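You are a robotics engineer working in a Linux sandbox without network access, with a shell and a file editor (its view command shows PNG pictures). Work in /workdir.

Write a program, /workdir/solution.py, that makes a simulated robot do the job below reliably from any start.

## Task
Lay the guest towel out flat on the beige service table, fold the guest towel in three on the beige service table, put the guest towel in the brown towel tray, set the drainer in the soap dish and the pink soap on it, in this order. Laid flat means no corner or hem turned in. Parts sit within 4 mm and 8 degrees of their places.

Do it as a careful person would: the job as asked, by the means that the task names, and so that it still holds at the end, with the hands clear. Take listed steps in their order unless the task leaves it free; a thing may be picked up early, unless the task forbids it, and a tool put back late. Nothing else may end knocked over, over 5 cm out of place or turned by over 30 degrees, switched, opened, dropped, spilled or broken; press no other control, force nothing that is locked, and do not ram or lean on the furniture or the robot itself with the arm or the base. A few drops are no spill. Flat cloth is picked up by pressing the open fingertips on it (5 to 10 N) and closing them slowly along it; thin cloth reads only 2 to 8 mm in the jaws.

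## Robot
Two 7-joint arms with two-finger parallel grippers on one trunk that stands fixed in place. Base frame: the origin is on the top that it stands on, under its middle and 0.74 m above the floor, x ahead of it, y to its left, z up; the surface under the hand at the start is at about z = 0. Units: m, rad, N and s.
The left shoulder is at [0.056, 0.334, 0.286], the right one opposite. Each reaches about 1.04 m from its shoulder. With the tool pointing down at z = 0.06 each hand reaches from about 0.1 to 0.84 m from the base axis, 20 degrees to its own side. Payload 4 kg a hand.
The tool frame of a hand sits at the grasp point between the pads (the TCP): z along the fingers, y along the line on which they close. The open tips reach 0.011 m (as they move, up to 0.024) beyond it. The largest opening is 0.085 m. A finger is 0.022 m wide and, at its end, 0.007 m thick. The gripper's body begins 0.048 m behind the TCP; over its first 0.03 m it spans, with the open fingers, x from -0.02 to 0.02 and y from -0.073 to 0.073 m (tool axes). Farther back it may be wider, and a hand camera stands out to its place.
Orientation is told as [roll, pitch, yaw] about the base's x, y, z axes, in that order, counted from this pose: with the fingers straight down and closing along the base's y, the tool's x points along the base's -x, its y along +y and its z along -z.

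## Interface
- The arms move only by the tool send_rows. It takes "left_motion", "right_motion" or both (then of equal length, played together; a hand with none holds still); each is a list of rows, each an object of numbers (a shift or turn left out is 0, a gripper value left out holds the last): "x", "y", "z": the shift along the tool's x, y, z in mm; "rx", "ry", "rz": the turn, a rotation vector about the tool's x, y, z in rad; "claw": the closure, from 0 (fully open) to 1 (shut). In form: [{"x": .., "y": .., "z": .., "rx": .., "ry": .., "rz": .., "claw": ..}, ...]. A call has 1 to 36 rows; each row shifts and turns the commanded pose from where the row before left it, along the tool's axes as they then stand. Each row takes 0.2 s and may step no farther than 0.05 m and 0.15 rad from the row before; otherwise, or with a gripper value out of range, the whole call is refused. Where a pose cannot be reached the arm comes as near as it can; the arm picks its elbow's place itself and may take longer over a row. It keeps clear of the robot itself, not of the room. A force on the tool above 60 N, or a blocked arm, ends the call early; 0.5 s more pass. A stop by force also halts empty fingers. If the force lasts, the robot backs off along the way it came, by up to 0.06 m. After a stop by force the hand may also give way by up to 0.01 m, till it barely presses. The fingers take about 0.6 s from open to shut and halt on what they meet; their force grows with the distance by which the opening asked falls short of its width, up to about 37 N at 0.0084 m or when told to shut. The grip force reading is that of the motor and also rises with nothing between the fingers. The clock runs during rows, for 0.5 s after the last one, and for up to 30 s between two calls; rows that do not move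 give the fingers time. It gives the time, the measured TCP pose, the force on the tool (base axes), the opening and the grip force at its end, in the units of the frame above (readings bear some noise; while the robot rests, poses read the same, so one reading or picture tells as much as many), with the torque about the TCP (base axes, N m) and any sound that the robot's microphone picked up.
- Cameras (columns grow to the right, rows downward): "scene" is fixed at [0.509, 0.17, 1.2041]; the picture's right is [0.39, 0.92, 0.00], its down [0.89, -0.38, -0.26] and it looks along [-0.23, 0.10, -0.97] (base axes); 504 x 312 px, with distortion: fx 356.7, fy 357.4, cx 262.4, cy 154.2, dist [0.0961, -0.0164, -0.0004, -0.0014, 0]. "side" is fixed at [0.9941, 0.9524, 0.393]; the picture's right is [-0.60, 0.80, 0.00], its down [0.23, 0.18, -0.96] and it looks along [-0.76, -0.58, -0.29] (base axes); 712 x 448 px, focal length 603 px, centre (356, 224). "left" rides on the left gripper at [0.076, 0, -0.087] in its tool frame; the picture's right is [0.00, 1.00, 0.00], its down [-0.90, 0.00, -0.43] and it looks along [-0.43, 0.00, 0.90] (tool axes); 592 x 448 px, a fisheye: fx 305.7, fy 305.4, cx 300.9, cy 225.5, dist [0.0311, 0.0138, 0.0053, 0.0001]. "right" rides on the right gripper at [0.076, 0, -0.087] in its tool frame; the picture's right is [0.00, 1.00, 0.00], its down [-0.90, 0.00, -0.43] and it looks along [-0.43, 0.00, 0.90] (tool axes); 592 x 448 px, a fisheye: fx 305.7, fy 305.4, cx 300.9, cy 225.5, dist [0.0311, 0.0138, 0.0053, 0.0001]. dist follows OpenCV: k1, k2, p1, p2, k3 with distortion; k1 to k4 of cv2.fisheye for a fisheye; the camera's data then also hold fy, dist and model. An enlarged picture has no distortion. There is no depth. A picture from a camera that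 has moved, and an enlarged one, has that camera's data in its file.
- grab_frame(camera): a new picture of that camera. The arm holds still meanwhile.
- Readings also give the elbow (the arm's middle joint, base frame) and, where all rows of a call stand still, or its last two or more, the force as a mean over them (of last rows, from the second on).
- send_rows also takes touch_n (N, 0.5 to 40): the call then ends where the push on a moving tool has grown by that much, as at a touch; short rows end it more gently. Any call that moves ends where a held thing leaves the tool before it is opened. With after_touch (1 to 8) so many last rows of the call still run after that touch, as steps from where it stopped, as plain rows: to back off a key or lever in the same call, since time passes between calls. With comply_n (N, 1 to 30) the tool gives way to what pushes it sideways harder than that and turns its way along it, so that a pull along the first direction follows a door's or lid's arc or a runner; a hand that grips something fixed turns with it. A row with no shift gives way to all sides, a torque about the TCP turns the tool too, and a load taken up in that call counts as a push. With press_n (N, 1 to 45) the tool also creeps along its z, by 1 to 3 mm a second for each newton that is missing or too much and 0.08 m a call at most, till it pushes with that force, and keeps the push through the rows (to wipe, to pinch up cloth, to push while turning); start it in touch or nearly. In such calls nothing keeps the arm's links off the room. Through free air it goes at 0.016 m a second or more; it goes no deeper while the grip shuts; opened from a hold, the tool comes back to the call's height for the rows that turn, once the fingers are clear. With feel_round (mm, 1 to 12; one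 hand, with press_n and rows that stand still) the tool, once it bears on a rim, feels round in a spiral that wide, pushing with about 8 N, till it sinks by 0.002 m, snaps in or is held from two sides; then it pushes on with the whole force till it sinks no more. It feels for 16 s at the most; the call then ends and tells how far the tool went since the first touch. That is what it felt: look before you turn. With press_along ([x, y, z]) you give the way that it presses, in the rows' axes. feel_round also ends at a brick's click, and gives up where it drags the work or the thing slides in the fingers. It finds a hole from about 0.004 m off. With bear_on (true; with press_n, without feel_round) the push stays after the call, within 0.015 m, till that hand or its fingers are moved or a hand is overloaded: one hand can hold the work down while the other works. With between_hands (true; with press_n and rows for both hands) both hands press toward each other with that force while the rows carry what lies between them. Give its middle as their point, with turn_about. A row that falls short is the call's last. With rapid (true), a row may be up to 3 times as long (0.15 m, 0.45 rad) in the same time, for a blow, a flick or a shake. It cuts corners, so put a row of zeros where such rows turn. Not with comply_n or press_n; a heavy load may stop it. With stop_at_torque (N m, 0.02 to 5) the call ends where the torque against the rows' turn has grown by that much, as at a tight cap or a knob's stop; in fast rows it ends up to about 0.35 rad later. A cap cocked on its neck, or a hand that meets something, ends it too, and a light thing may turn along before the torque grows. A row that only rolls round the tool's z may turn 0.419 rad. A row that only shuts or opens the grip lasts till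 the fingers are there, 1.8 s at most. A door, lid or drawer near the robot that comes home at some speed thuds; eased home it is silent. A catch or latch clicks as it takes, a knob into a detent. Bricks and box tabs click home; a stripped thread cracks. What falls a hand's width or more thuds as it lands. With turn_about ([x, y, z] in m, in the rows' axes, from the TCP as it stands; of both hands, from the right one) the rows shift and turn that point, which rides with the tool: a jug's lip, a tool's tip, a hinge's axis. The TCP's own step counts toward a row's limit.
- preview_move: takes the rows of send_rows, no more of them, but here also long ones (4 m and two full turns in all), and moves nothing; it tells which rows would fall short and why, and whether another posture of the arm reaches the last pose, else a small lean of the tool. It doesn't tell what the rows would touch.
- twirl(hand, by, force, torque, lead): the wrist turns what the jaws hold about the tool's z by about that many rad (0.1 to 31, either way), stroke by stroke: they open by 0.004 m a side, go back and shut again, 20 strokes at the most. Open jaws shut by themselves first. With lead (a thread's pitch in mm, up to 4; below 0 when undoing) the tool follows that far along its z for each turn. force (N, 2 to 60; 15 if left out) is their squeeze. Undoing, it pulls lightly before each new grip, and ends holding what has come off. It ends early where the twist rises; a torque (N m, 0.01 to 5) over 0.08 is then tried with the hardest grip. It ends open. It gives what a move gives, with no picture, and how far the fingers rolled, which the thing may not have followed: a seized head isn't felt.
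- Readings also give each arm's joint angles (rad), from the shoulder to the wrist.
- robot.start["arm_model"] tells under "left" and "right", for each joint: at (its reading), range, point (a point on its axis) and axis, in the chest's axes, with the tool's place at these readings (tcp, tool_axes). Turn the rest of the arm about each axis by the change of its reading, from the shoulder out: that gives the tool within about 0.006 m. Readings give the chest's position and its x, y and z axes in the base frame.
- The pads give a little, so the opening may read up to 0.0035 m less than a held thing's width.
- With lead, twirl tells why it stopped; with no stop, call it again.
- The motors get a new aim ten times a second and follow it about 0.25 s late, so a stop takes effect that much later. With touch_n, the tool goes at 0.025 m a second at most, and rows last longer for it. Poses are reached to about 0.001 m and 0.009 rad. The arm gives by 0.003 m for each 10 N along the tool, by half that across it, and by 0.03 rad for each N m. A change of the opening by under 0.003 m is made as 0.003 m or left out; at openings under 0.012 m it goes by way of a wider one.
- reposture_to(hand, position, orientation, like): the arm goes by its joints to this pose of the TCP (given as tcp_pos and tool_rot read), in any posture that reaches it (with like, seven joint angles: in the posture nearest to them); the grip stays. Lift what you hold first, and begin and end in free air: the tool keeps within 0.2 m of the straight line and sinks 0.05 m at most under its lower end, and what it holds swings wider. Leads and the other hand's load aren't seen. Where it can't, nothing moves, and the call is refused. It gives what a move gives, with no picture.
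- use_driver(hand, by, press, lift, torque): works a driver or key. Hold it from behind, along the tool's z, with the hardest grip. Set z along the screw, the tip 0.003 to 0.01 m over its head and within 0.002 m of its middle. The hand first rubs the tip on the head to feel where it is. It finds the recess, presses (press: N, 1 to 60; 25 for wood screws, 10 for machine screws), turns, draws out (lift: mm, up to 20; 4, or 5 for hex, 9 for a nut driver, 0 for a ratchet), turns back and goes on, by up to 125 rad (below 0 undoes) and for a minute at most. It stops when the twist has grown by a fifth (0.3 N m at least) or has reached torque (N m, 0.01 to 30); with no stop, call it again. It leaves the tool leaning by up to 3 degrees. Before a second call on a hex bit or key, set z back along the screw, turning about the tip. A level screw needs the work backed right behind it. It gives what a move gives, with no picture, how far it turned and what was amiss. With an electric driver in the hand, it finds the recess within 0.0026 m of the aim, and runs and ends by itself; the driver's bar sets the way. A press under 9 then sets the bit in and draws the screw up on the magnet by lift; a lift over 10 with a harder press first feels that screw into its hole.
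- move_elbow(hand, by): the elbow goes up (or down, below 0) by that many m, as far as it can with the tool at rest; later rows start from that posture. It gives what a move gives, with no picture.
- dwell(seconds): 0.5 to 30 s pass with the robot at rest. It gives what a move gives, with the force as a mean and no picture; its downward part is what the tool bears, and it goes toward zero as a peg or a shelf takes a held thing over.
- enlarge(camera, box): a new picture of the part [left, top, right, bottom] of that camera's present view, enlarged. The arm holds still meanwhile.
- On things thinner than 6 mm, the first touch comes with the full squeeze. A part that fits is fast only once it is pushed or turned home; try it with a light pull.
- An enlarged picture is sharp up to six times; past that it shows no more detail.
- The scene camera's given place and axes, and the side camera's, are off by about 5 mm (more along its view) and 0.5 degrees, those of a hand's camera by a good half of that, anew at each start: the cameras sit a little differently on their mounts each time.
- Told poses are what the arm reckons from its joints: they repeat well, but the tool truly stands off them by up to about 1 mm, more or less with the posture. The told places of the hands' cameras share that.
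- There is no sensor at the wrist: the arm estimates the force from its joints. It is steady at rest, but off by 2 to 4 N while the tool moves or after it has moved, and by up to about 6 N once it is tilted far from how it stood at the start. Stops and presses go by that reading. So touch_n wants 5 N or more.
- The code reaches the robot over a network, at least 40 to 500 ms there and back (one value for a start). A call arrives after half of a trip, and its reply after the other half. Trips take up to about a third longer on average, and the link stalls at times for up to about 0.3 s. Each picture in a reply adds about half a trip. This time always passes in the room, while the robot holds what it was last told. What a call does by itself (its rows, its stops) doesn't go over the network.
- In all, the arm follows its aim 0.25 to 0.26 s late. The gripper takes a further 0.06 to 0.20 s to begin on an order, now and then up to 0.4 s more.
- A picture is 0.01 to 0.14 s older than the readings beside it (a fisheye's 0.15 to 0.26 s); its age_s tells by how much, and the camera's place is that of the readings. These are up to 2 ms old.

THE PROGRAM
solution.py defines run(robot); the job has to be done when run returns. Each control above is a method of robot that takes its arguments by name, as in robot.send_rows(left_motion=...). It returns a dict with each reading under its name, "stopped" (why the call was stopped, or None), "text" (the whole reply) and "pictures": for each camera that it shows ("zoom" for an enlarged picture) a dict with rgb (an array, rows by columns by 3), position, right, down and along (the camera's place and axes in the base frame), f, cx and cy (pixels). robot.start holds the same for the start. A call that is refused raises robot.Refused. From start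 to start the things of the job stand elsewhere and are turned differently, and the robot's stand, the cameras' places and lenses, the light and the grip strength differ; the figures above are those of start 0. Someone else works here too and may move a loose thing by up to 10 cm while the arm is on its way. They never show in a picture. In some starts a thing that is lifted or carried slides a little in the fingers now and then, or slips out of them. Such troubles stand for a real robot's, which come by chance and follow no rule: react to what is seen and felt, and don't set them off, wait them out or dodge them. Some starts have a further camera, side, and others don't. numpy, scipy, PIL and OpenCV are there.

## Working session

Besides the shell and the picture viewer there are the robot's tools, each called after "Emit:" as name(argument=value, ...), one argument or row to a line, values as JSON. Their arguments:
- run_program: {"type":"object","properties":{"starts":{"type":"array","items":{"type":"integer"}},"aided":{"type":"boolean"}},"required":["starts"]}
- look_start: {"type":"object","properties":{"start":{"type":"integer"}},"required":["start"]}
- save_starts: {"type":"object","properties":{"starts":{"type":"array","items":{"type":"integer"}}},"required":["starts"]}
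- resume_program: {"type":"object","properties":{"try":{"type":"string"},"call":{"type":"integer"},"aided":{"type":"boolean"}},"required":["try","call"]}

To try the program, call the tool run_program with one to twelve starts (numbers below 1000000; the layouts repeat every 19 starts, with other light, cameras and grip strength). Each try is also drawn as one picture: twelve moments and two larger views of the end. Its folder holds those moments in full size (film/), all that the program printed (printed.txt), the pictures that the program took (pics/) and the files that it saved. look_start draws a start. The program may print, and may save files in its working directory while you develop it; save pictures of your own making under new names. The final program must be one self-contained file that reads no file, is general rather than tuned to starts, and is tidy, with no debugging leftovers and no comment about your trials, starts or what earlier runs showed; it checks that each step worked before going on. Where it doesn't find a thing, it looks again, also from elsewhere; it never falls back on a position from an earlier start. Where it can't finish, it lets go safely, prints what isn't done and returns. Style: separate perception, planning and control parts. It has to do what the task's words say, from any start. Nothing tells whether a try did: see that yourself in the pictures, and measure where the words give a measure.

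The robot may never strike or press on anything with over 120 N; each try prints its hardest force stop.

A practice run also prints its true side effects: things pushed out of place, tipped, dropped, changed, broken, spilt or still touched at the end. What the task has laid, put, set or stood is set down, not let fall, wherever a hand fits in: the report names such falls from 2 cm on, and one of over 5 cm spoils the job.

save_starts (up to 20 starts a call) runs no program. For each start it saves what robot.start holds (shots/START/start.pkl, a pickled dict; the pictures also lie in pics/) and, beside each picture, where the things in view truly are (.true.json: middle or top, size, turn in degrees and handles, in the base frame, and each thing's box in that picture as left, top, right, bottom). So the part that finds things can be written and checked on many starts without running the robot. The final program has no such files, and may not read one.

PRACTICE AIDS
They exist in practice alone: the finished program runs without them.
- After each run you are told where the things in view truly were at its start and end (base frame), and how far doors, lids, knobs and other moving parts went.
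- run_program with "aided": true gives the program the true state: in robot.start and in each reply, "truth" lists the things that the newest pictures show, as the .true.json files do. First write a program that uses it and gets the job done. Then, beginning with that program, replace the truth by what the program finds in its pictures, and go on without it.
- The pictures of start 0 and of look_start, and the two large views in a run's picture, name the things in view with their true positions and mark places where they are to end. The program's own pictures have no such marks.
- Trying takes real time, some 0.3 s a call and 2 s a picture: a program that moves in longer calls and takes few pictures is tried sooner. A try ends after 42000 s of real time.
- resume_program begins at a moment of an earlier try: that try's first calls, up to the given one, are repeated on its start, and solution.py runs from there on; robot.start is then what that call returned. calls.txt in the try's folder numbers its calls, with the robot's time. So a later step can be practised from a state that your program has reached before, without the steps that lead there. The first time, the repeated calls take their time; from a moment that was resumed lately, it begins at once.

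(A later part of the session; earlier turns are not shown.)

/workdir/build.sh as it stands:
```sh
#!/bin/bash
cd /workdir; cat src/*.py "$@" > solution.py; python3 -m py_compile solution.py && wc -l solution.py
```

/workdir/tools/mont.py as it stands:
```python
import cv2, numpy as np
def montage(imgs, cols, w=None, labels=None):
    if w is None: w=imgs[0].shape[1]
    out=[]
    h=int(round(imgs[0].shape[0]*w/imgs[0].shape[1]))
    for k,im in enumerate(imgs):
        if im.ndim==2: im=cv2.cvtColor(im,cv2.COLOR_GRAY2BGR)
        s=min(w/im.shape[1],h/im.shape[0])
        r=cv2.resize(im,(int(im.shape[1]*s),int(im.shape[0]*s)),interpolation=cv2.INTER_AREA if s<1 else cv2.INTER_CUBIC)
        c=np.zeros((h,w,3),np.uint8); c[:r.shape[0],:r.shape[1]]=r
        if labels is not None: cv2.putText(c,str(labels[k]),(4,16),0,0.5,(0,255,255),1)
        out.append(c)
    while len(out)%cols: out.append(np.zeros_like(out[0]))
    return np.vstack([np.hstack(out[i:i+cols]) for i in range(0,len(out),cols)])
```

View /workdir/runs/037_start1048/film.png

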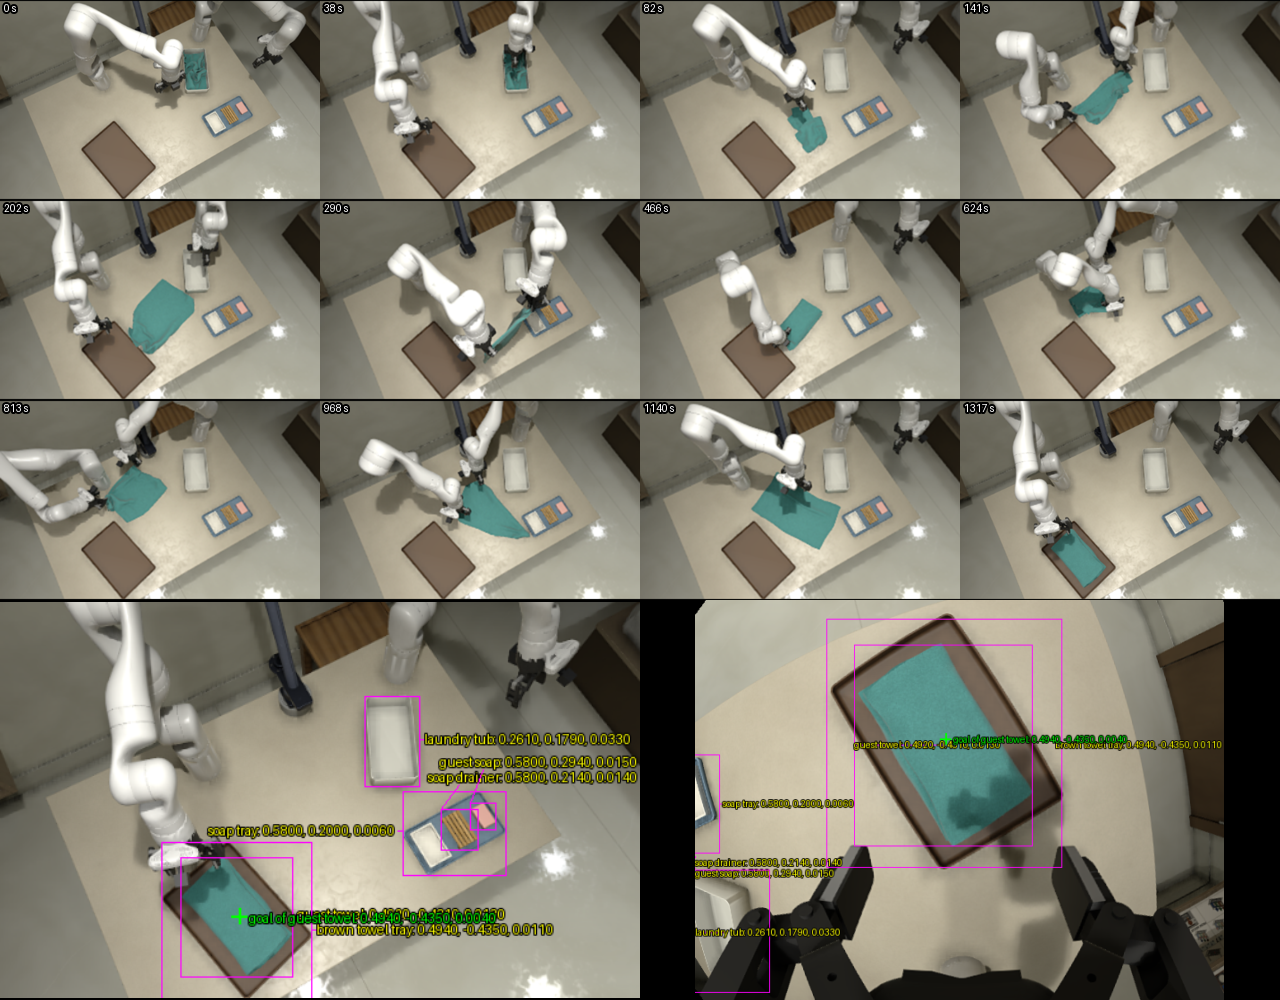

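```bash
cd /workdir; ls; ./build.sh; wc -l solution.py; awk 'length>120' solution.py | wc -l; grep -n -i -E "debug|truth|trial|start [0-9]|open\(|pickle|imwrite|TODO|XXX" solution.py | head -20; diff <(cat dev/solution_v26.txt) solution.py
```

```text
__pycache__
build.sh
dev
pics
runs
shots
solution.py
src
src_old
src_v18
src_v22
src_v23
src_v24
src_v25
src_v26
start0
tools
view
1946 solution.py
1946 solution.py
0
512a513,525
>     def crease_contrast(self, margin=0.033):
>         """How dark the strongest thin, straight line is that lies well inside, as along a turned corner."""
>         box = self.rectangle(self.box.angle)
>         local = np.stack(np.meshgrid(np.arange(-0.15, 0.15, 0.001), np.arange(-0.15, 0.15, 0.003)), -1)
>         logs = np.log(cv2.GaussianBlur(self.view.rgb[..., 1:].mean(-1), (0, 0), 0.7) + 60)
>         contrasts = []
>         for angle in np.arange(24) * math.pi / 24:
>             grid = box.centre + turned(local, angle)
>             plan = ndimage.uniform_filter1d(self.view.sample(logs, at_height(grid, self.z + CLOTH_THICKNESS)), 3, 0)
>             dips = ndimage.maximum_filter1d(np.minimum(np.roll(plan, 3, 1), np.roll(plan, -3, 1)) - plan, 3, 1)
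>             contrasts.append(ndimage.percentile_filter(dips * (box.distance(grid) < -margin), 25, size=(13, 1)).max())
>         return max(contrasts)
> 
1629c1642
<         """Whether the folded towel is a rectangle of the right size whose hem has not curled back."""
---
>         """Whether the folded towel is a rectangle of the right size with no hem or corner turned back."""
1633c1646
<         if np.abs(flaws).max() > self.leeway:
---
>         if np.abs(flaws).max() > self.leeway or self.folds == 2 and towel.crease_contrast() > 0.05 * self.leeway ** 2:
```

```bash
cd /workdir; rm -rf src_v27; cp -r src src_v27; cp solution.py dev/solution_v27.txt; python3 -c "import ast;ast.parse(open('solution.py').read());print('parses')"; md5sum solution.py; ls runs | tail -5; uptime; nproc; ps aux --sort=-%cpu | head -5; df -h /workdir | tail -1
```

```text
parses
06694fdbed2a37ceb537fb01cf8d282c  solution.py
036_start1051
036_start1052
036_start1053
036_start1054
037_start1048
 22:30:43 up  9:52,  0 users,  load average: 0.00, 0.00, 0.00
2
USER       PID %CPU %MEM    VSZ   RSS TTY      STAT START   TIME COMMAND
root         1  0.3  0.3  65448 13084 ?        S<Ll 12:38   2:10 /process_api --firecracker-init --addr 0.0.0.0:2024 --max-ws-buffer-size 32768 --block-local-connections --log-vsock-port 5002 --control-vsock-port 5001 --listen-vsock-port 2024 --tcp-readiness-only --auth-required
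root      3918  0.1  0.0      0     0 ?        I    22:27   0:00 [kdamond.0]
root      3363  0.0  0.0      0     0 ?        I    18:13   0:00 [kworker/1:1-cgroup_free]
/dev/vda        252G  2.9G   79G   4% /
```

```bash
cd /workdir; for d in runs/03[3-7]_*; do echo -n "$d  "; tail -1 $d/calls.txt | cut -c1-60 | tr '\n' ' '; stat -c '%y' $d/calls.txt | cut -c1-19; done
```

```text
runs/033_start1  276 433.8 s reposture_to 1970-01-01 00:00:00
runs/033_start10  241 329.7 s reposture_to 1970-01-01 00:00:00
runs/033_start11  236 334.5 s reposture_to 1970-01-01 00:00:00
runs/033_start14  252 352.3 s reposture_to 1970-01-01 00:00:00
runs/033_start21  256 415.8 s reposture_to 1970-01-01 00:00:00
runs/033_start5  264 455.2 s reposture_to 1970-01-01 00:00:00
runs/033_start6  266 386.0 s reposture_to 1970-01-01 00:00:00
runs/033_start7  290 410.3 s reposture_to 1970-01-01 00:00:00
runs/034_start10  135 200.1 s reposture_to 1970-01-01 00:00:00
runs/034_start11  259 369.7 s reposture_to 1970-01-01 00:00:00
runs/034_start12  301 466.8 s reposture_to 1970-01-01 00:00:00
runs/034_start15  135 194.7 s reposture_to 1970-01-01 00:00:00
runs/034_start3  236 343.8 s reposture_to 1970-01-01 00:00:00
runs/034_start7  256 366.0 s reposture_to 1970-01-01 00:00:00
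runs/035_start10  246 338.7 s reposture_to 1970-01-01 00:00:00
runs/035_start11  213 304.9 s reposture_to 1970-01-01 00:00:00
runs/035_start15  255 337.5 s reposture_to 1970-01-01 00:00:00
runs/035_start16  229 353.5 s reposture_to 1970-01-01 00:00:00
runs/035_start5  229 382.2 s reposture_to 1970-01-01 00:00:00
runs/035_start7  225 311.9 s reposture_to 1970-01-01 00:00:00
runs/036_start1043  232 537.5 s reposture_to 1970-01-01 00:00:00
runs/036_start1044  221 540.8 s reposture_to 1970-01-01 00:00:00
runs/036_start1045  313 841.1 s reposture_to 1970-01-01 00:00:00
runs/036_start1046  304 737.6 s reposture_to 1970-01-01 00:00:00
runs/036_start1047  194 440.9 s reposture_to 1970-01-01 00:00:00
runs/036_start1048  226 595.0 s reposture_to 1970-01-01 00:00:00
runs/036_start1049  226 526.0 s reposture_to 1970-01-01 00:00:00
runs/036_start1050  416 1016.6 s reposture_to 1970-01-01 00:00:00
runs/036_start1051  233 560.1 s reposture_to 1970-01-01 00:00:00
runs/036_start1052  250 604.1 s reposture_to 1970-01-01 00:00:00
runs/036_start1053  256 547.2 s reposture_to 1970-01-01 00:00:00
runs/036_start1054  281 542.2 s reposture_to 1970-01-01 00:00:00
runs/037_start1048  439 1316.3 s reposture_to 1970-01-01 00:00:00
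```

Emit:
run_program(
  starts=[1055,1056,1057,1058,1059,1060,1061,1062,1063,1064],
)

```text
start 1055: the program ran to its end; ended at 566 s after 252 calls; force stops 0; side effects: none; picture: runs/038_start1055/film.png
truly, at the start (base frame, m): guest towel middle [0.294, 0.189, 0.024], its own corners [[0.385, 0.105, 0.007], [0.413, 0.207, 0.007], [0.222, 0.291, 0.024], [0.156, 0.185, 0.048]], 26% lying open; beige service table top [0.33, -0.15, 0.0], turned 90.0 degrees; towel tray top [0.484, -0.399, 0.004], turned 92.0 degrees; soap drainer middle [0.58, 0.214, 0.014], turned 180.0 degrees; guest soap middle [0.58, 0.294, 0.015], turned 180.0 degrees; soap dish middle [0.58, 0.12, 0.012], turned 180.0 degrees; laundry tub middle [0.294, 0.191, 0.033], turned 66.0 degrees; soap tray middle [0.58, 0.2, 0.006], turned 90.0 degrees; brown towel tray middle [0.484, -0.399, 0.011], turned 92.0 degrees
truly, at the end (base frame, m): guest towel middle [0.482, -0.401, 0.016], its own corners [[0.349, -0.36, 0.007], [0.611, -0.359, 0.016], [0.602, -0.494, 0.023], [0.342, -0.464, 0.019]], 37% lying open; beige service table top [0.33, -0.15, 0.0], turned 90.0 degrees; towel tray top [0.484, -0.399, 0.004], turned 92.0 degrees; soap drainer middle [0.58, 0.12, 0.019], turned -180.0 degrees; guest soap middle [0.581, 0.12, 0.04], turned 179.0 degrees; brown towel tray middle [0.484, -0.399, 0.011], turned 92.0 degrees; laundry tub middle [0.282, 0.197, 0.033], turned 66.0 degrees; soap tray middle [0.58, 0.2, 0.006], turned 90.0 degrees
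The job is done.

start 1056: the program ran to its end; ended at 429 s after 208 calls; force stops 0; side effects: none; picture: runs/038_start1056/film.png
truly, at the start (base frame, m): guest towel middle [0.351, 0.188, 0.024], its own corners [[0.47, 0.155, 0.007], [0.448, 0.258, 0.007], [0.241, 0.246, 0.024], [0.23, 0.122, 0.048]], 26% lying open; beige service table top [0.33, -0.15, 0.0], turned 90.0 degrees; towel tray top [0.482, -0.439, 0.004], turned 78.0 degrees; soap drainer middle [0.58, 0.214, 0.014], turned 180.0 degrees; guest soap middle [0.58, 0.294, 0.015], turned 180.0 degrees; soap tray middle [0.58, 0.2, 0.006], turned 90.0 degrees; laundry tub middle [0.35, 0.19, 0.033], turned 93.0 degrees; soap dish middle [0.58, 0.12, 0.012], turned 180.0 degrees
truly, at the end (base frame, m): guest towel middle [0.49, -0.458, 0.014], its own corners [[0.347, -0.512, 0.014], [0.625, -0.517, 0.013], [0.628, -0.4, 0.033], [0.36, -0.374, 0.026]], 36% lying open; beige service table top [0.33, -0.15, 0.0], turned 90.0 degrees; towel tray top [0.482, -0.439, 0.004], turned 78.0 degrees; soap drainer middle [0.58, 0.12, 0.019], turned -179.0 degrees; guest soap middle [0.581, 0.12, 0.04], turned -180.0 degrees; brown towel tray middle [0.482, -0.439, 0.011], turned 78.0 degrees; laundry tub middle [0.353, 0.19, 0.033], turned 93.0 degrees; soap tray middle [0.58, 0.2, 0.006], turned 90.0 degrees
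The job is done.

start 1057: the program ran to its end; ended at 453 s after 213 calls; force stops 0; side effects: none; picture: runs/038_start1057/film.png
truly, at the start (base frame, m): guest towel middle [0.3, 0.199, 0.024], its own corners [[0.414, 0.151, 0.007], [0.405, 0.256, 0.007], [0.198, 0.271, 0.024], [0.171, 0.149, 0.048]], 26% lying open; beige service table top [0.33, -0.15, 0.0], turned 90.0 degrees; towel tray top [0.469, -0.41, 0.004], turned 69.0 degrees; soap drainer middle [0.58, 0.214, 0.014], turned 180.0 degrees; guest soap middle [0.58, 0.294, 0.015], turned 180.0 degrees; soap tray middle [0.58, 0.2, 0.006], turned 90.0 degrees; laundry tub middle [0.299, 0.202, 0.033], turned 86.0 degrees; soap dish middle [0.58, 0.12, 0.012], turned 180.0 degrees
truly, at the end (base frame, m): guest towel middle [0.478, -0.405, 0.013], its own corners [[0.587, -0.513, 0.013], [0.332, -0.406, 0.019], [0.381, -0.283, 0.018], [0.633, -0.39, 0.029]], 37% lying open; beige service table top [0.33, -0.15, 0.0], turned 90.0 degrees; towel tray top [0.469, -0.41, 0.004], turned 69.0 degrees; soap drainer middle [0.58, 0.119, 0.019], turned 180.0 degrees; guest soap middle [0.581, 0.118, 0.04], turned 180.0 degrees; brown towel tray middle [0.469, -0.41, 0.011], turned 69.0 degrees; laundry tub middle [0.292, 0.202, 0.033], turned 86.0 degrees; soap tray middle [0.58, 0.2, 0.006], turned 90.0 degrees
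Trying again: a pinch came up empty
Trying again: the drainer did not come to stand in its place
The job is done.

start 1058: the program ran to its end; ended at 674 s after 285 calls; force stops 0; side effects: none; picture: runs/038_start1058/film.png
truly, at the start (base frame, m): guest towel middle [0.291, 0.197, 0.024], its own corners [[0.406, 0.15, 0.007], [0.396, 0.255, 0.007], [0.189, 0.267, 0.024], [0.163, 0.145, 0.048]], 26% lying open; beige service table top [0.33, -0.15, 0.0], turned 90.0 degrees; towel tray top [0.501, -0.38, 0.004], turned 108.0 degrees; soap drainer middle [0.58, 0.214, 0.014], turned 180.0 degrees; guest soap middle [0.58, 0.294, 0.015], turned 180.0 degrees; soap tray middle [0.58, 0.2, 0.006], turned 90.0 degrees; laundry tub middle [0.29, 0.199, 0.033], turned 86.0 degrees; soap dish middle [0.58, 0.12, 0.012], turned 180.0 degrees
truly, at the end (base frame, m): guest towel middle [0.51, -0.373, 0.013], its own corners [[0.403, -0.48, 0.013], [0.66, -0.383, 0.014], [0.61, -0.263, 0.03], [0.35, -0.347, 0.026]], 37% lying open; beige service table top [0.33, -0.15, 0.0], turned 90.0 degrees; towel tray top [0.501, -0.38, 0.004], turned 108.0 degrees; soap drainer middle [0.581, 0.12, 0.019], turned 180.0 degrees; guest soap middle [0.581, 0.121, 0.04], turned -180.0 degrees; brown towel tray middle [0.501, -0.38, 0.011], turned 108.0 degrees; laundry tub middle [0.289, 0.199, 0.033], turned 87.0 degrees; soap tray middle [0.58, 0.2, 0.006], turned 90.0 degrees
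The fold is untidy; laying the towel out again.
The job is done.

start 1059: the program ran to its end; ended at 493 s after 240 calls; force stops 0; side effects: none; picture: runs/038_start1059/film.png
truly, at the start (base frame, m): guest towel middle [0.332, 0.214, 0.024], its own corners [[0.447, 0.168, 0.007], [0.436, 0.273, 0.007], [0.229, 0.283, 0.024], [0.204, 0.161, 0.048]], 26% lying open; beige service table top [0.33, -0.15, 0.0], turned 90.0 degrees; towel tray top [0.498, -0.501, 0.004], turned 100.0 degrees; soap drainer middle [0.58, 0.214, 0.014], turned 180.0 degrees; guest soap middle [0.58, 0.294, 0.015], turned 180.0 degrees; laundry tub middle [0.331, 0.216, 0.033], turned 87.0 degrees; soap tray middle [0.58, 0.2, 0.006], turned 90.0 degrees; soap dish middle [0.58, 0.12, 0.012], turned 180.0 degrees
truly, at the end (base frame, m): guest towel middle [0.487, -0.504, 0.013], its own corners [[0.64, -0.548, 0.018], [0.371, -0.596, 0.026], [0.342, -0.475, 0.013], [0.614, -0.431, 0.017]], 37% lying open; beige service table top [0.33, -0.15, 0.0], turned 90.0 degrees; towel tray top [0.498, -0.501, 0.004], turned 100.0 degrees; soap drainer middle [0.579, 0.118, 0.019], turned 180.0 degrees; guest soap middle [0.579, 0.12, 0.04], turned 179.0 degrees; brown towel tray middle [0.498, -0.501, 0.011], turned 100.0 degrees; laundry tub middle [0.319, 0.216, 0.033], turned 87.0 degrees; soap tray middle [0.58, 0.2, 0.006], turned 90.0 degrees
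Trying again: the soap is not where it was seen
The job is done.

start 1060: the program ran to its end; ended at 403 s after 195 calls; force stops 0; side effects: none; picture: runs/038_start1060/film.png
truly, at the start (base frame, m): guest towel middle [0.321, 0.192, 0.024], its own corners [[0.444, 0.21, 0.007], [0.382, 0.295, 0.007], [0.197, 0.201, 0.024], [0.237, 0.083, 0.048]], 27% lying open; beige service table top [0.33, -0.15, 0.0], turned 90.0 degrees; towel tray top [0.515, -0.406, 0.004], turned 103.0 degrees; soap drainer middle [0.58, 0.214, 0.014], turned 180.0 degrees; guest soap middle [0.58, 0.294, 0.015], turned 180.0 degrees; laundry tub middle [0.319, 0.194, 0.033], turned 117.0 degrees; soap dish middle [0.58, 0.12, 0.012], turned 180.0 degrees; soap tray middle [0.58, 0.2, 0.006], turned 90.0 degrees
truly, at the end (base frame, m): guest towel middle [0.502, -0.397, 0.014], its own corners [[0.398, -0.518, 0.03], [0.657, -0.422, 0.029], [0.61, -0.305, 0.017], [0.352, -0.401, 0.014]], 37% lying open; beige service table top [0.33, -0.15, 0.0], turned 90.0 degrees; towel tray top [0.515, -0.406, 0.004], turned 103.0 degrees; soap drainer middle [0.58, 0.119, 0.019], turned -179.0 degrees; guest soap middle [0.582, 0.119, 0.04], turned -179.0 degrees; brown towel tray middle [0.515, -0.406, 0.011], turned 103.0 degrees; laundry tub middle [0.33, 0.199, 0.033], turned 117.0 degrees; soap tray middle [0.58, 0.2, 0.006], turned 90.0 degrees
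Trying again: the load slipped out of the fingers
The job is done.

start 1061: the program ran to its end; ended at 484 s after 200 calls; force stops 0; side effects: none; picture: runs/038_start1061/film.png
truly, at the start (base frame, m): guest towel middle [0.296, 0.195, 0.024], its own corners [[0.419, 0.189, 0.007], [0.376, 0.284, 0.007], [0.176, 0.228, 0.024], [0.192, 0.104, 0.048]], 26% lying open; beige service table top [0.33, -0.15, 0.0], turned 90.0 degrees; towel tray top [0.501, -0.512, 0.004], turned 103.0 degrees; soap drainer middle [0.58, 0.214, 0.014], turned 180.0 degrees; guest soap middle [0.58, 0.294, 0.015], turned 180.0 degrees; soap dish middle [0.58, 0.12, 0.012], turned 180.0 degrees; laundry tub middle [0.294, 0.197, 0.033], turned 106.0 degrees; soap tray middle [0.58, 0.2, 0.006], turned 90.0 degrees
truly, at the end (base frame, m): guest towel middle [0.512, -0.503, 0.013], its own corners [[0.362, -0.454, 0.021], [0.629, -0.416, 0.034], [0.656, -0.535, 0.013], [0.384, -0.574, 0.014]], 36% lying open; beige service table top [0.33, -0.15, 0.0], turned 90.0 degrees; towel tray top [0.501, -0.512, 0.004], turned 103.0 degrees; soap drainer middle [0.579, 0.119, 0.019], turned 180.0 degrees; guest soap middle [0.579, 0.119, 0.04], turned -180.0 degrees; brown towel tray middle [0.501, -0.512, 0.011], turned 103.0 degrees; laundry tub middle [0.295, 0.197, 0.033], turned 106.0 degrees; soap tray middle [0.58, 0.2, 0.006], turned 90.0 degrees
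The job is done.

start 1062: the program ran to its end; ended at 420 s after 196 calls; force stops 0; side effects: none; picture: runs/038_start1062/film.png
truly, at the start (base frame, m): guest towel middle [0.304, 0.207, 0.024], its own corners [[0.427, 0.188, 0.007], [0.393, 0.287, 0.007], [0.188, 0.252, 0.024], [0.191, 0.128, 0.048]], 26% lying open; beige service table top [0.33, -0.15, 0.0], turned 90.0 degrees; towel tray top [0.469, -0.421, 0.004], turned 111.0 degrees; soap drainer middle [0.58, 0.214, 0.014], turned 180.0 degrees; guest soap middle [0.58, 0.294, 0.015], turned 180.0 degrees; laundry tub middle [0.303, 0.209, 0.033], turned 100.0 degrees; soap tray middle [0.58, 0.2, 0.006], turned 90.0 degrees; soap dish middle [0.58, 0.12, 0.012], turned 180.0 degrees
truly, at the end (base frame, m): guest towel middle [0.463, -0.422, 0.015], its own corners [[0.312, -0.421, 0.011], [0.571, -0.327, 0.018], [0.616, -0.431, 0.028], [0.367, -0.541, 0.029]], 36% lying open; beige service table top [0.33, -0.15, 0.0], turned 90.0 degrees; towel tray top [0.469, -0.421, 0.004], turned 111.0 degrees; soap drainer middle [0.579, 0.118, 0.019], turned -180.0 degrees; guest soap middle [0.579, 0.119, 0.04], turned -180.0 degrees; brown towel tray middle [0.469, -0.421, 0.011], turned 111.0 degrees; laundry tub middle [0.312, 0.211, 0.033], turned 100.0 degrees; soap tray middle [0.58, 0.2, 0.006], turned 90.0 degrees
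The job is done.

start 1063: the program ran to its end; ended at 529 s after 226 calls; force stops 0; side effects: none; picture: runs/038_start1063/film.png
truly, at the start (base frame, m): guest towel middle [0.255, 0.202, 0.024], its own corners [[0.359, 0.136, 0.007], [0.368, 0.241, 0.007], [0.166, 0.289, 0.024], [0.119, 0.174, 0.048]], 26% lying open; beige service table top [0.33, -0.15, 0.0], turned 90.0 degrees; towel tray top [0.495, -0.499, 0.004], turned 98.0 degrees; soap drainer middle [0.58, 0.214, 0.014], turned 180.0 degrees; guest soap middle [0.58, 0.294, 0.015], turned 180.0 degrees; laundry tub middle [0.254, 0.205, 0.033], turned 76.0 degrees; soap tray middle [0.58, 0.2, 0.006], turned 90.0 degrees; soap dish middle [0.58, 0.12, 0.012], turned 180.0 degrees
truly, at the end (base frame, m): guest towel middle [0.502, -0.495, 0.013], its own corners [[0.35, -0.43, 0.013], [0.625, -0.423, 0.026], [0.641, -0.541, 0.013], [0.365, -0.546, 0.014]], 37% lying open; beige service table top [0.33, -0.15, 0.0], turned 90.0 degrees; towel tray top [0.495, -0.499, 0.004], turned 98.0 degrees; soap drainer middle [0.58, 0.121, 0.019], turned -180.0 degrees; guest soap middle [0.581, 0.119, 0.04], turned -180.0 degrees; brown towel tray middle [0.495, -0.499, 0.011], turned 98.0 degrees; laundry tub middle [0.254, 0.205, 0.033], turned 76.0 degrees; soap tray middle [0.58, 0.2, 0.006], turned 90.0 degrees
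The job is done.

start 1064: the program ran to its end; ended at 1192 s after 440 calls; force stops 0; side effects: none; picture: runs/038_start1064/film.png
truly, at the start (base frame, m): guest towel middle [0.077, 0.527, 0.024], its own corners [[0.2, 0.541, 0.007], [0.141, 0.628, 0.007], [-0.047, 0.54, 0.024], [-0.012, 0.42, 0.048]], 27% lying open; beige service table top [0.18, 0.2, 0.0], turned 90.0 degrees; towel tray top [0.324, -0.174, 0.004], turned 96.0 degrees; soap drainer middle [0.43, 0.564, 0.014], turned 180.0 degrees; guest soap middle [0.43, 0.644, 0.015], turned 180.0 degrees; laundry tub middle [0.075, 0.529, 0.033], turned 115.0 degrees; brown towel tray middle [0.324, -0.174, 0.011], turned 96.0 degrees; soap tray middle [0.43, 0.55, 0.006], turned 90.0 degrees
truly, at the end (base frame, m): guest towel middle [0.332, -0.155, 0.013], its own corners [[0.194, -0.083, 0.032], [0.466, -0.097, 0.03], [0.468, -0.206, 0.013], [0.193, -0.19, 0.015]], 38% lying open; beige service table top [0.18, 0.2, 0.0], turned 90.0 degrees; towel tray top [0.324, -0.174, 0.004], turned 96.0 degrees; soap drainer middle [0.43, 0.47, 0.019], turned -180.0 degrees; guest soap middle [0.431, 0.468, 0.04], turned -180.0 degrees; soap dish middle [0.43, 0.47, 0.012], turned -180.0 degrees; soap tray middle [0.43, 0.55, 0.006], turned 90.0 degrees; brown towel tray middle [0.324, -0.174, 0.011], turned 96.0 degrees
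Trying again: found no way to take hold of the towel
Trying again: found no place to look from
Trying again: found no place to look from
Trying again: the soap is not where it was seen
The job is done.
```

```bash
cd /workdir; md5sum solution.py; cat tools/plain.py; echo ------; cat tools/seq.py; echo ------; python3 tools/plain.py 038; ls runs/038_start1055 runs/038_start1055/film
```

```text
06694fdbed2a37ceb537fb01cf8d282c  solution.py
# top views of the towel looks of an unaided run -> runs/*/top_XX.jpg
exec(open('/workdir/dev/off.py').read())
def top_picture(view, centre, half=0.3, res=0.0015):
    n = int(2*half/res); X, Y = np.meshgrid(centre[0]+half-res*np.arange(n), centre[1]+half-res*np.arange(n), indexing='ij')
    return view.sample(view.rgb, np.stack([X, Y, 0*X+0.005], -1))[..., ::-1].astype(np.uint8).copy()
for d in sorted(glob.glob(f'/workdir/runs/{int(sys.argv[1]):03d}_*')):
    s=d.split('start')[-1]
    calls=[l.split() for l in open(d+'/calls.txt') if l[0].isdigit()]; grabs=[c for c in calls if c[3]=='grab_frame']
    F=[f for f in sorted(glob.glob(d+'/pics/*.png'),key=lambda f:int(f.split('/')[-1].split('_')[0])) if not f.split('/')[-1].startswith('000')]
    n=0; line=[]; last=None
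    for c,f in zip(grabs,F):
        if 'scene' in f: continue
        v=load(f)
        if v.place[2]<0.28: continue
        o=Outline.find(v,0.005)
        if o is None or not o.seen.all(): continue
        if last is not None and int(c[0])-last[0]<=4 and norm(o.centre-last[1])<0.02: last=(int(c[0]),o.centre); continue
        last=(int(c[0]),o.centre)
        im=top_picture(v,o.box.centre); flat=o.is_flat()
        cv2.putText(im,f"s{s} #{c[0]} {'FLAT' if flat else ''} {o.box.length:.3f}x{o.box.width:.3f}",(4,16),0,0.55,(0,0,0),2)
        cv2.imwrite(f'{d}/top_{n:02d}.jpg',im); line.append(f"{n}:{'F' if flat else ''}{o.area/0.1215:.2f}"); n+=1
    print(s,len(grabs),len(F),' '.join(line),flush=True)
------
import sys,glob,os; sys.path.insert(0,os.path.dirname(__file__))
from mont import *
# seq.py run width start[:a:b] ...
ims=[]
for a in sys.argv[3:]:
    s,*r=a.split(':'); F=sorted(glob.glob(f'/workdir/runs/{int(sys.argv[1]):03d}_start{s}/top_*.jpg'))
    ims+=[cv2.imread(f) for f in (F[int(r[0]):int(r[1]) or None] if r else F)]
w=int(sys.argv[2]); cv2.imwrite('/workdir/view/m.jpg',montage(ims,1900//w,w),[1,88])
------
1055 64 64 0:0.32 1:0.33 2:0.29 3:0.43 4:0.48 5:0.81 6:0.59 7:0.77 8:F1.01 9:0.72 10:0.37 11:0.38
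1056 56 56 0:0.28 1:0.28 2:0.32 3:0.72 4:0.57 5:0.85 6:F1.02 7:0.72 8:0.37 9:0.38 10:0.01
1057 55 55 0:0.27 1:0.29 2:0.33 3:0.33 4:0.62 5:F1.02 6:0.72 7:0.37 8:0.40
1058 72 72 0:0.26 1:0.28 2:0.37 3:0.50 4:0.66 5:0.95 6:0.99 7:0.91 8:F1.04 9:0.69 10:F1.04 11:0.74 12:0.35 13:0.39
1059 64 64 0:0.26 1:0.28 2:0.32 3:0.42 4:0.58 5:0.78 6:0.83 7:F0.99 8:0.68 9:0.36 10:0.38
1060 52 52 0:0.27 1:0.27 2:0.34 3:0.52 4:0.76 5:F1.00 6:0.70 7:0.37 8:0.38
1061 52 52 0:0.28 1:0.27 2:0.36 3:0.82 4:1.00 5:F1.01 6:0.69 7:0.35 8:0.37 9:0.01
1062 52 52 0:0.27 1:0.27 2:0.41 3:0.92 4:0.90 5:F0.97 6:0.70 7:0.36 8:0.37
1063 60 60 0:0.26 1:0.26 2:0.34 3:0.40 4:0.55 5:0.70 6:0.98 7:F1.02 8:0.68 9:0.37 10:0.40
1064 100 100 0:0.26 1:0.27 2:0.31 3:0.31 4:0.32 5:0.34 6:0.59 7:0.49 8:0.49 9:0.53 10:0.43 11:0.81 12:0.67 13:0.38 14:0.63 15:0.45 16:0.77 17:0.49 18:0.58 19:F0.96 20:0.70 21:0.37 22:0.39
runs/038_start1055:
calls.txt
film
film.png
pics
printed.txt
solution.py
top_00.jpg
top_01.jpg
top_02.jpg
top_03.jpg
top_04.jpg
top_05.jpg
top_06.jpg
top_07.jpg
top_08.jpg
top_09.jpg
top_10.jpg
top_11.jpg

runs/038_start1055/film:
00_0s.png
01_19s.png
02_46s.png
03_81s.png
04_110s.png
05_145s.png
06_178s.png
07_234s.png
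08_296s.png
09_372s.png
10_463s.png
11_566s.png
```

```bash
cd /workdir; python3 tools/seq.py 038 470 1055:8:12 1056:6:10 1057:5:9 1058:10:14; cp view/m.jpg view/a.jpg; python3 tools/seq.py 038 470 1059:7:11 1060:5:9 1061:5:9; cp view/m.jpg view/b.jpg; python3 tools/seq.py 038 470 1062:5:9 1063:7:11 1064:19:23; cp view/m.jpg view/c.jpg; for s in 1057 1060 1064; do echo == $s; cat runs/038_start$s/printed.txt; done
```

```text
== 1057
Trying again: a pinch came up empty
Trying again: the drainer did not come to stand in its place
The job is done.
== 1060
Trying again: the load slipped out of the fingers
The job is done.
== 1064
Trying again: found no way to take hold of the towel
Trying again: found no place to look from
Trying again: found no place to look from
Trying again: the soap is not where it was seen
The job is done.
```

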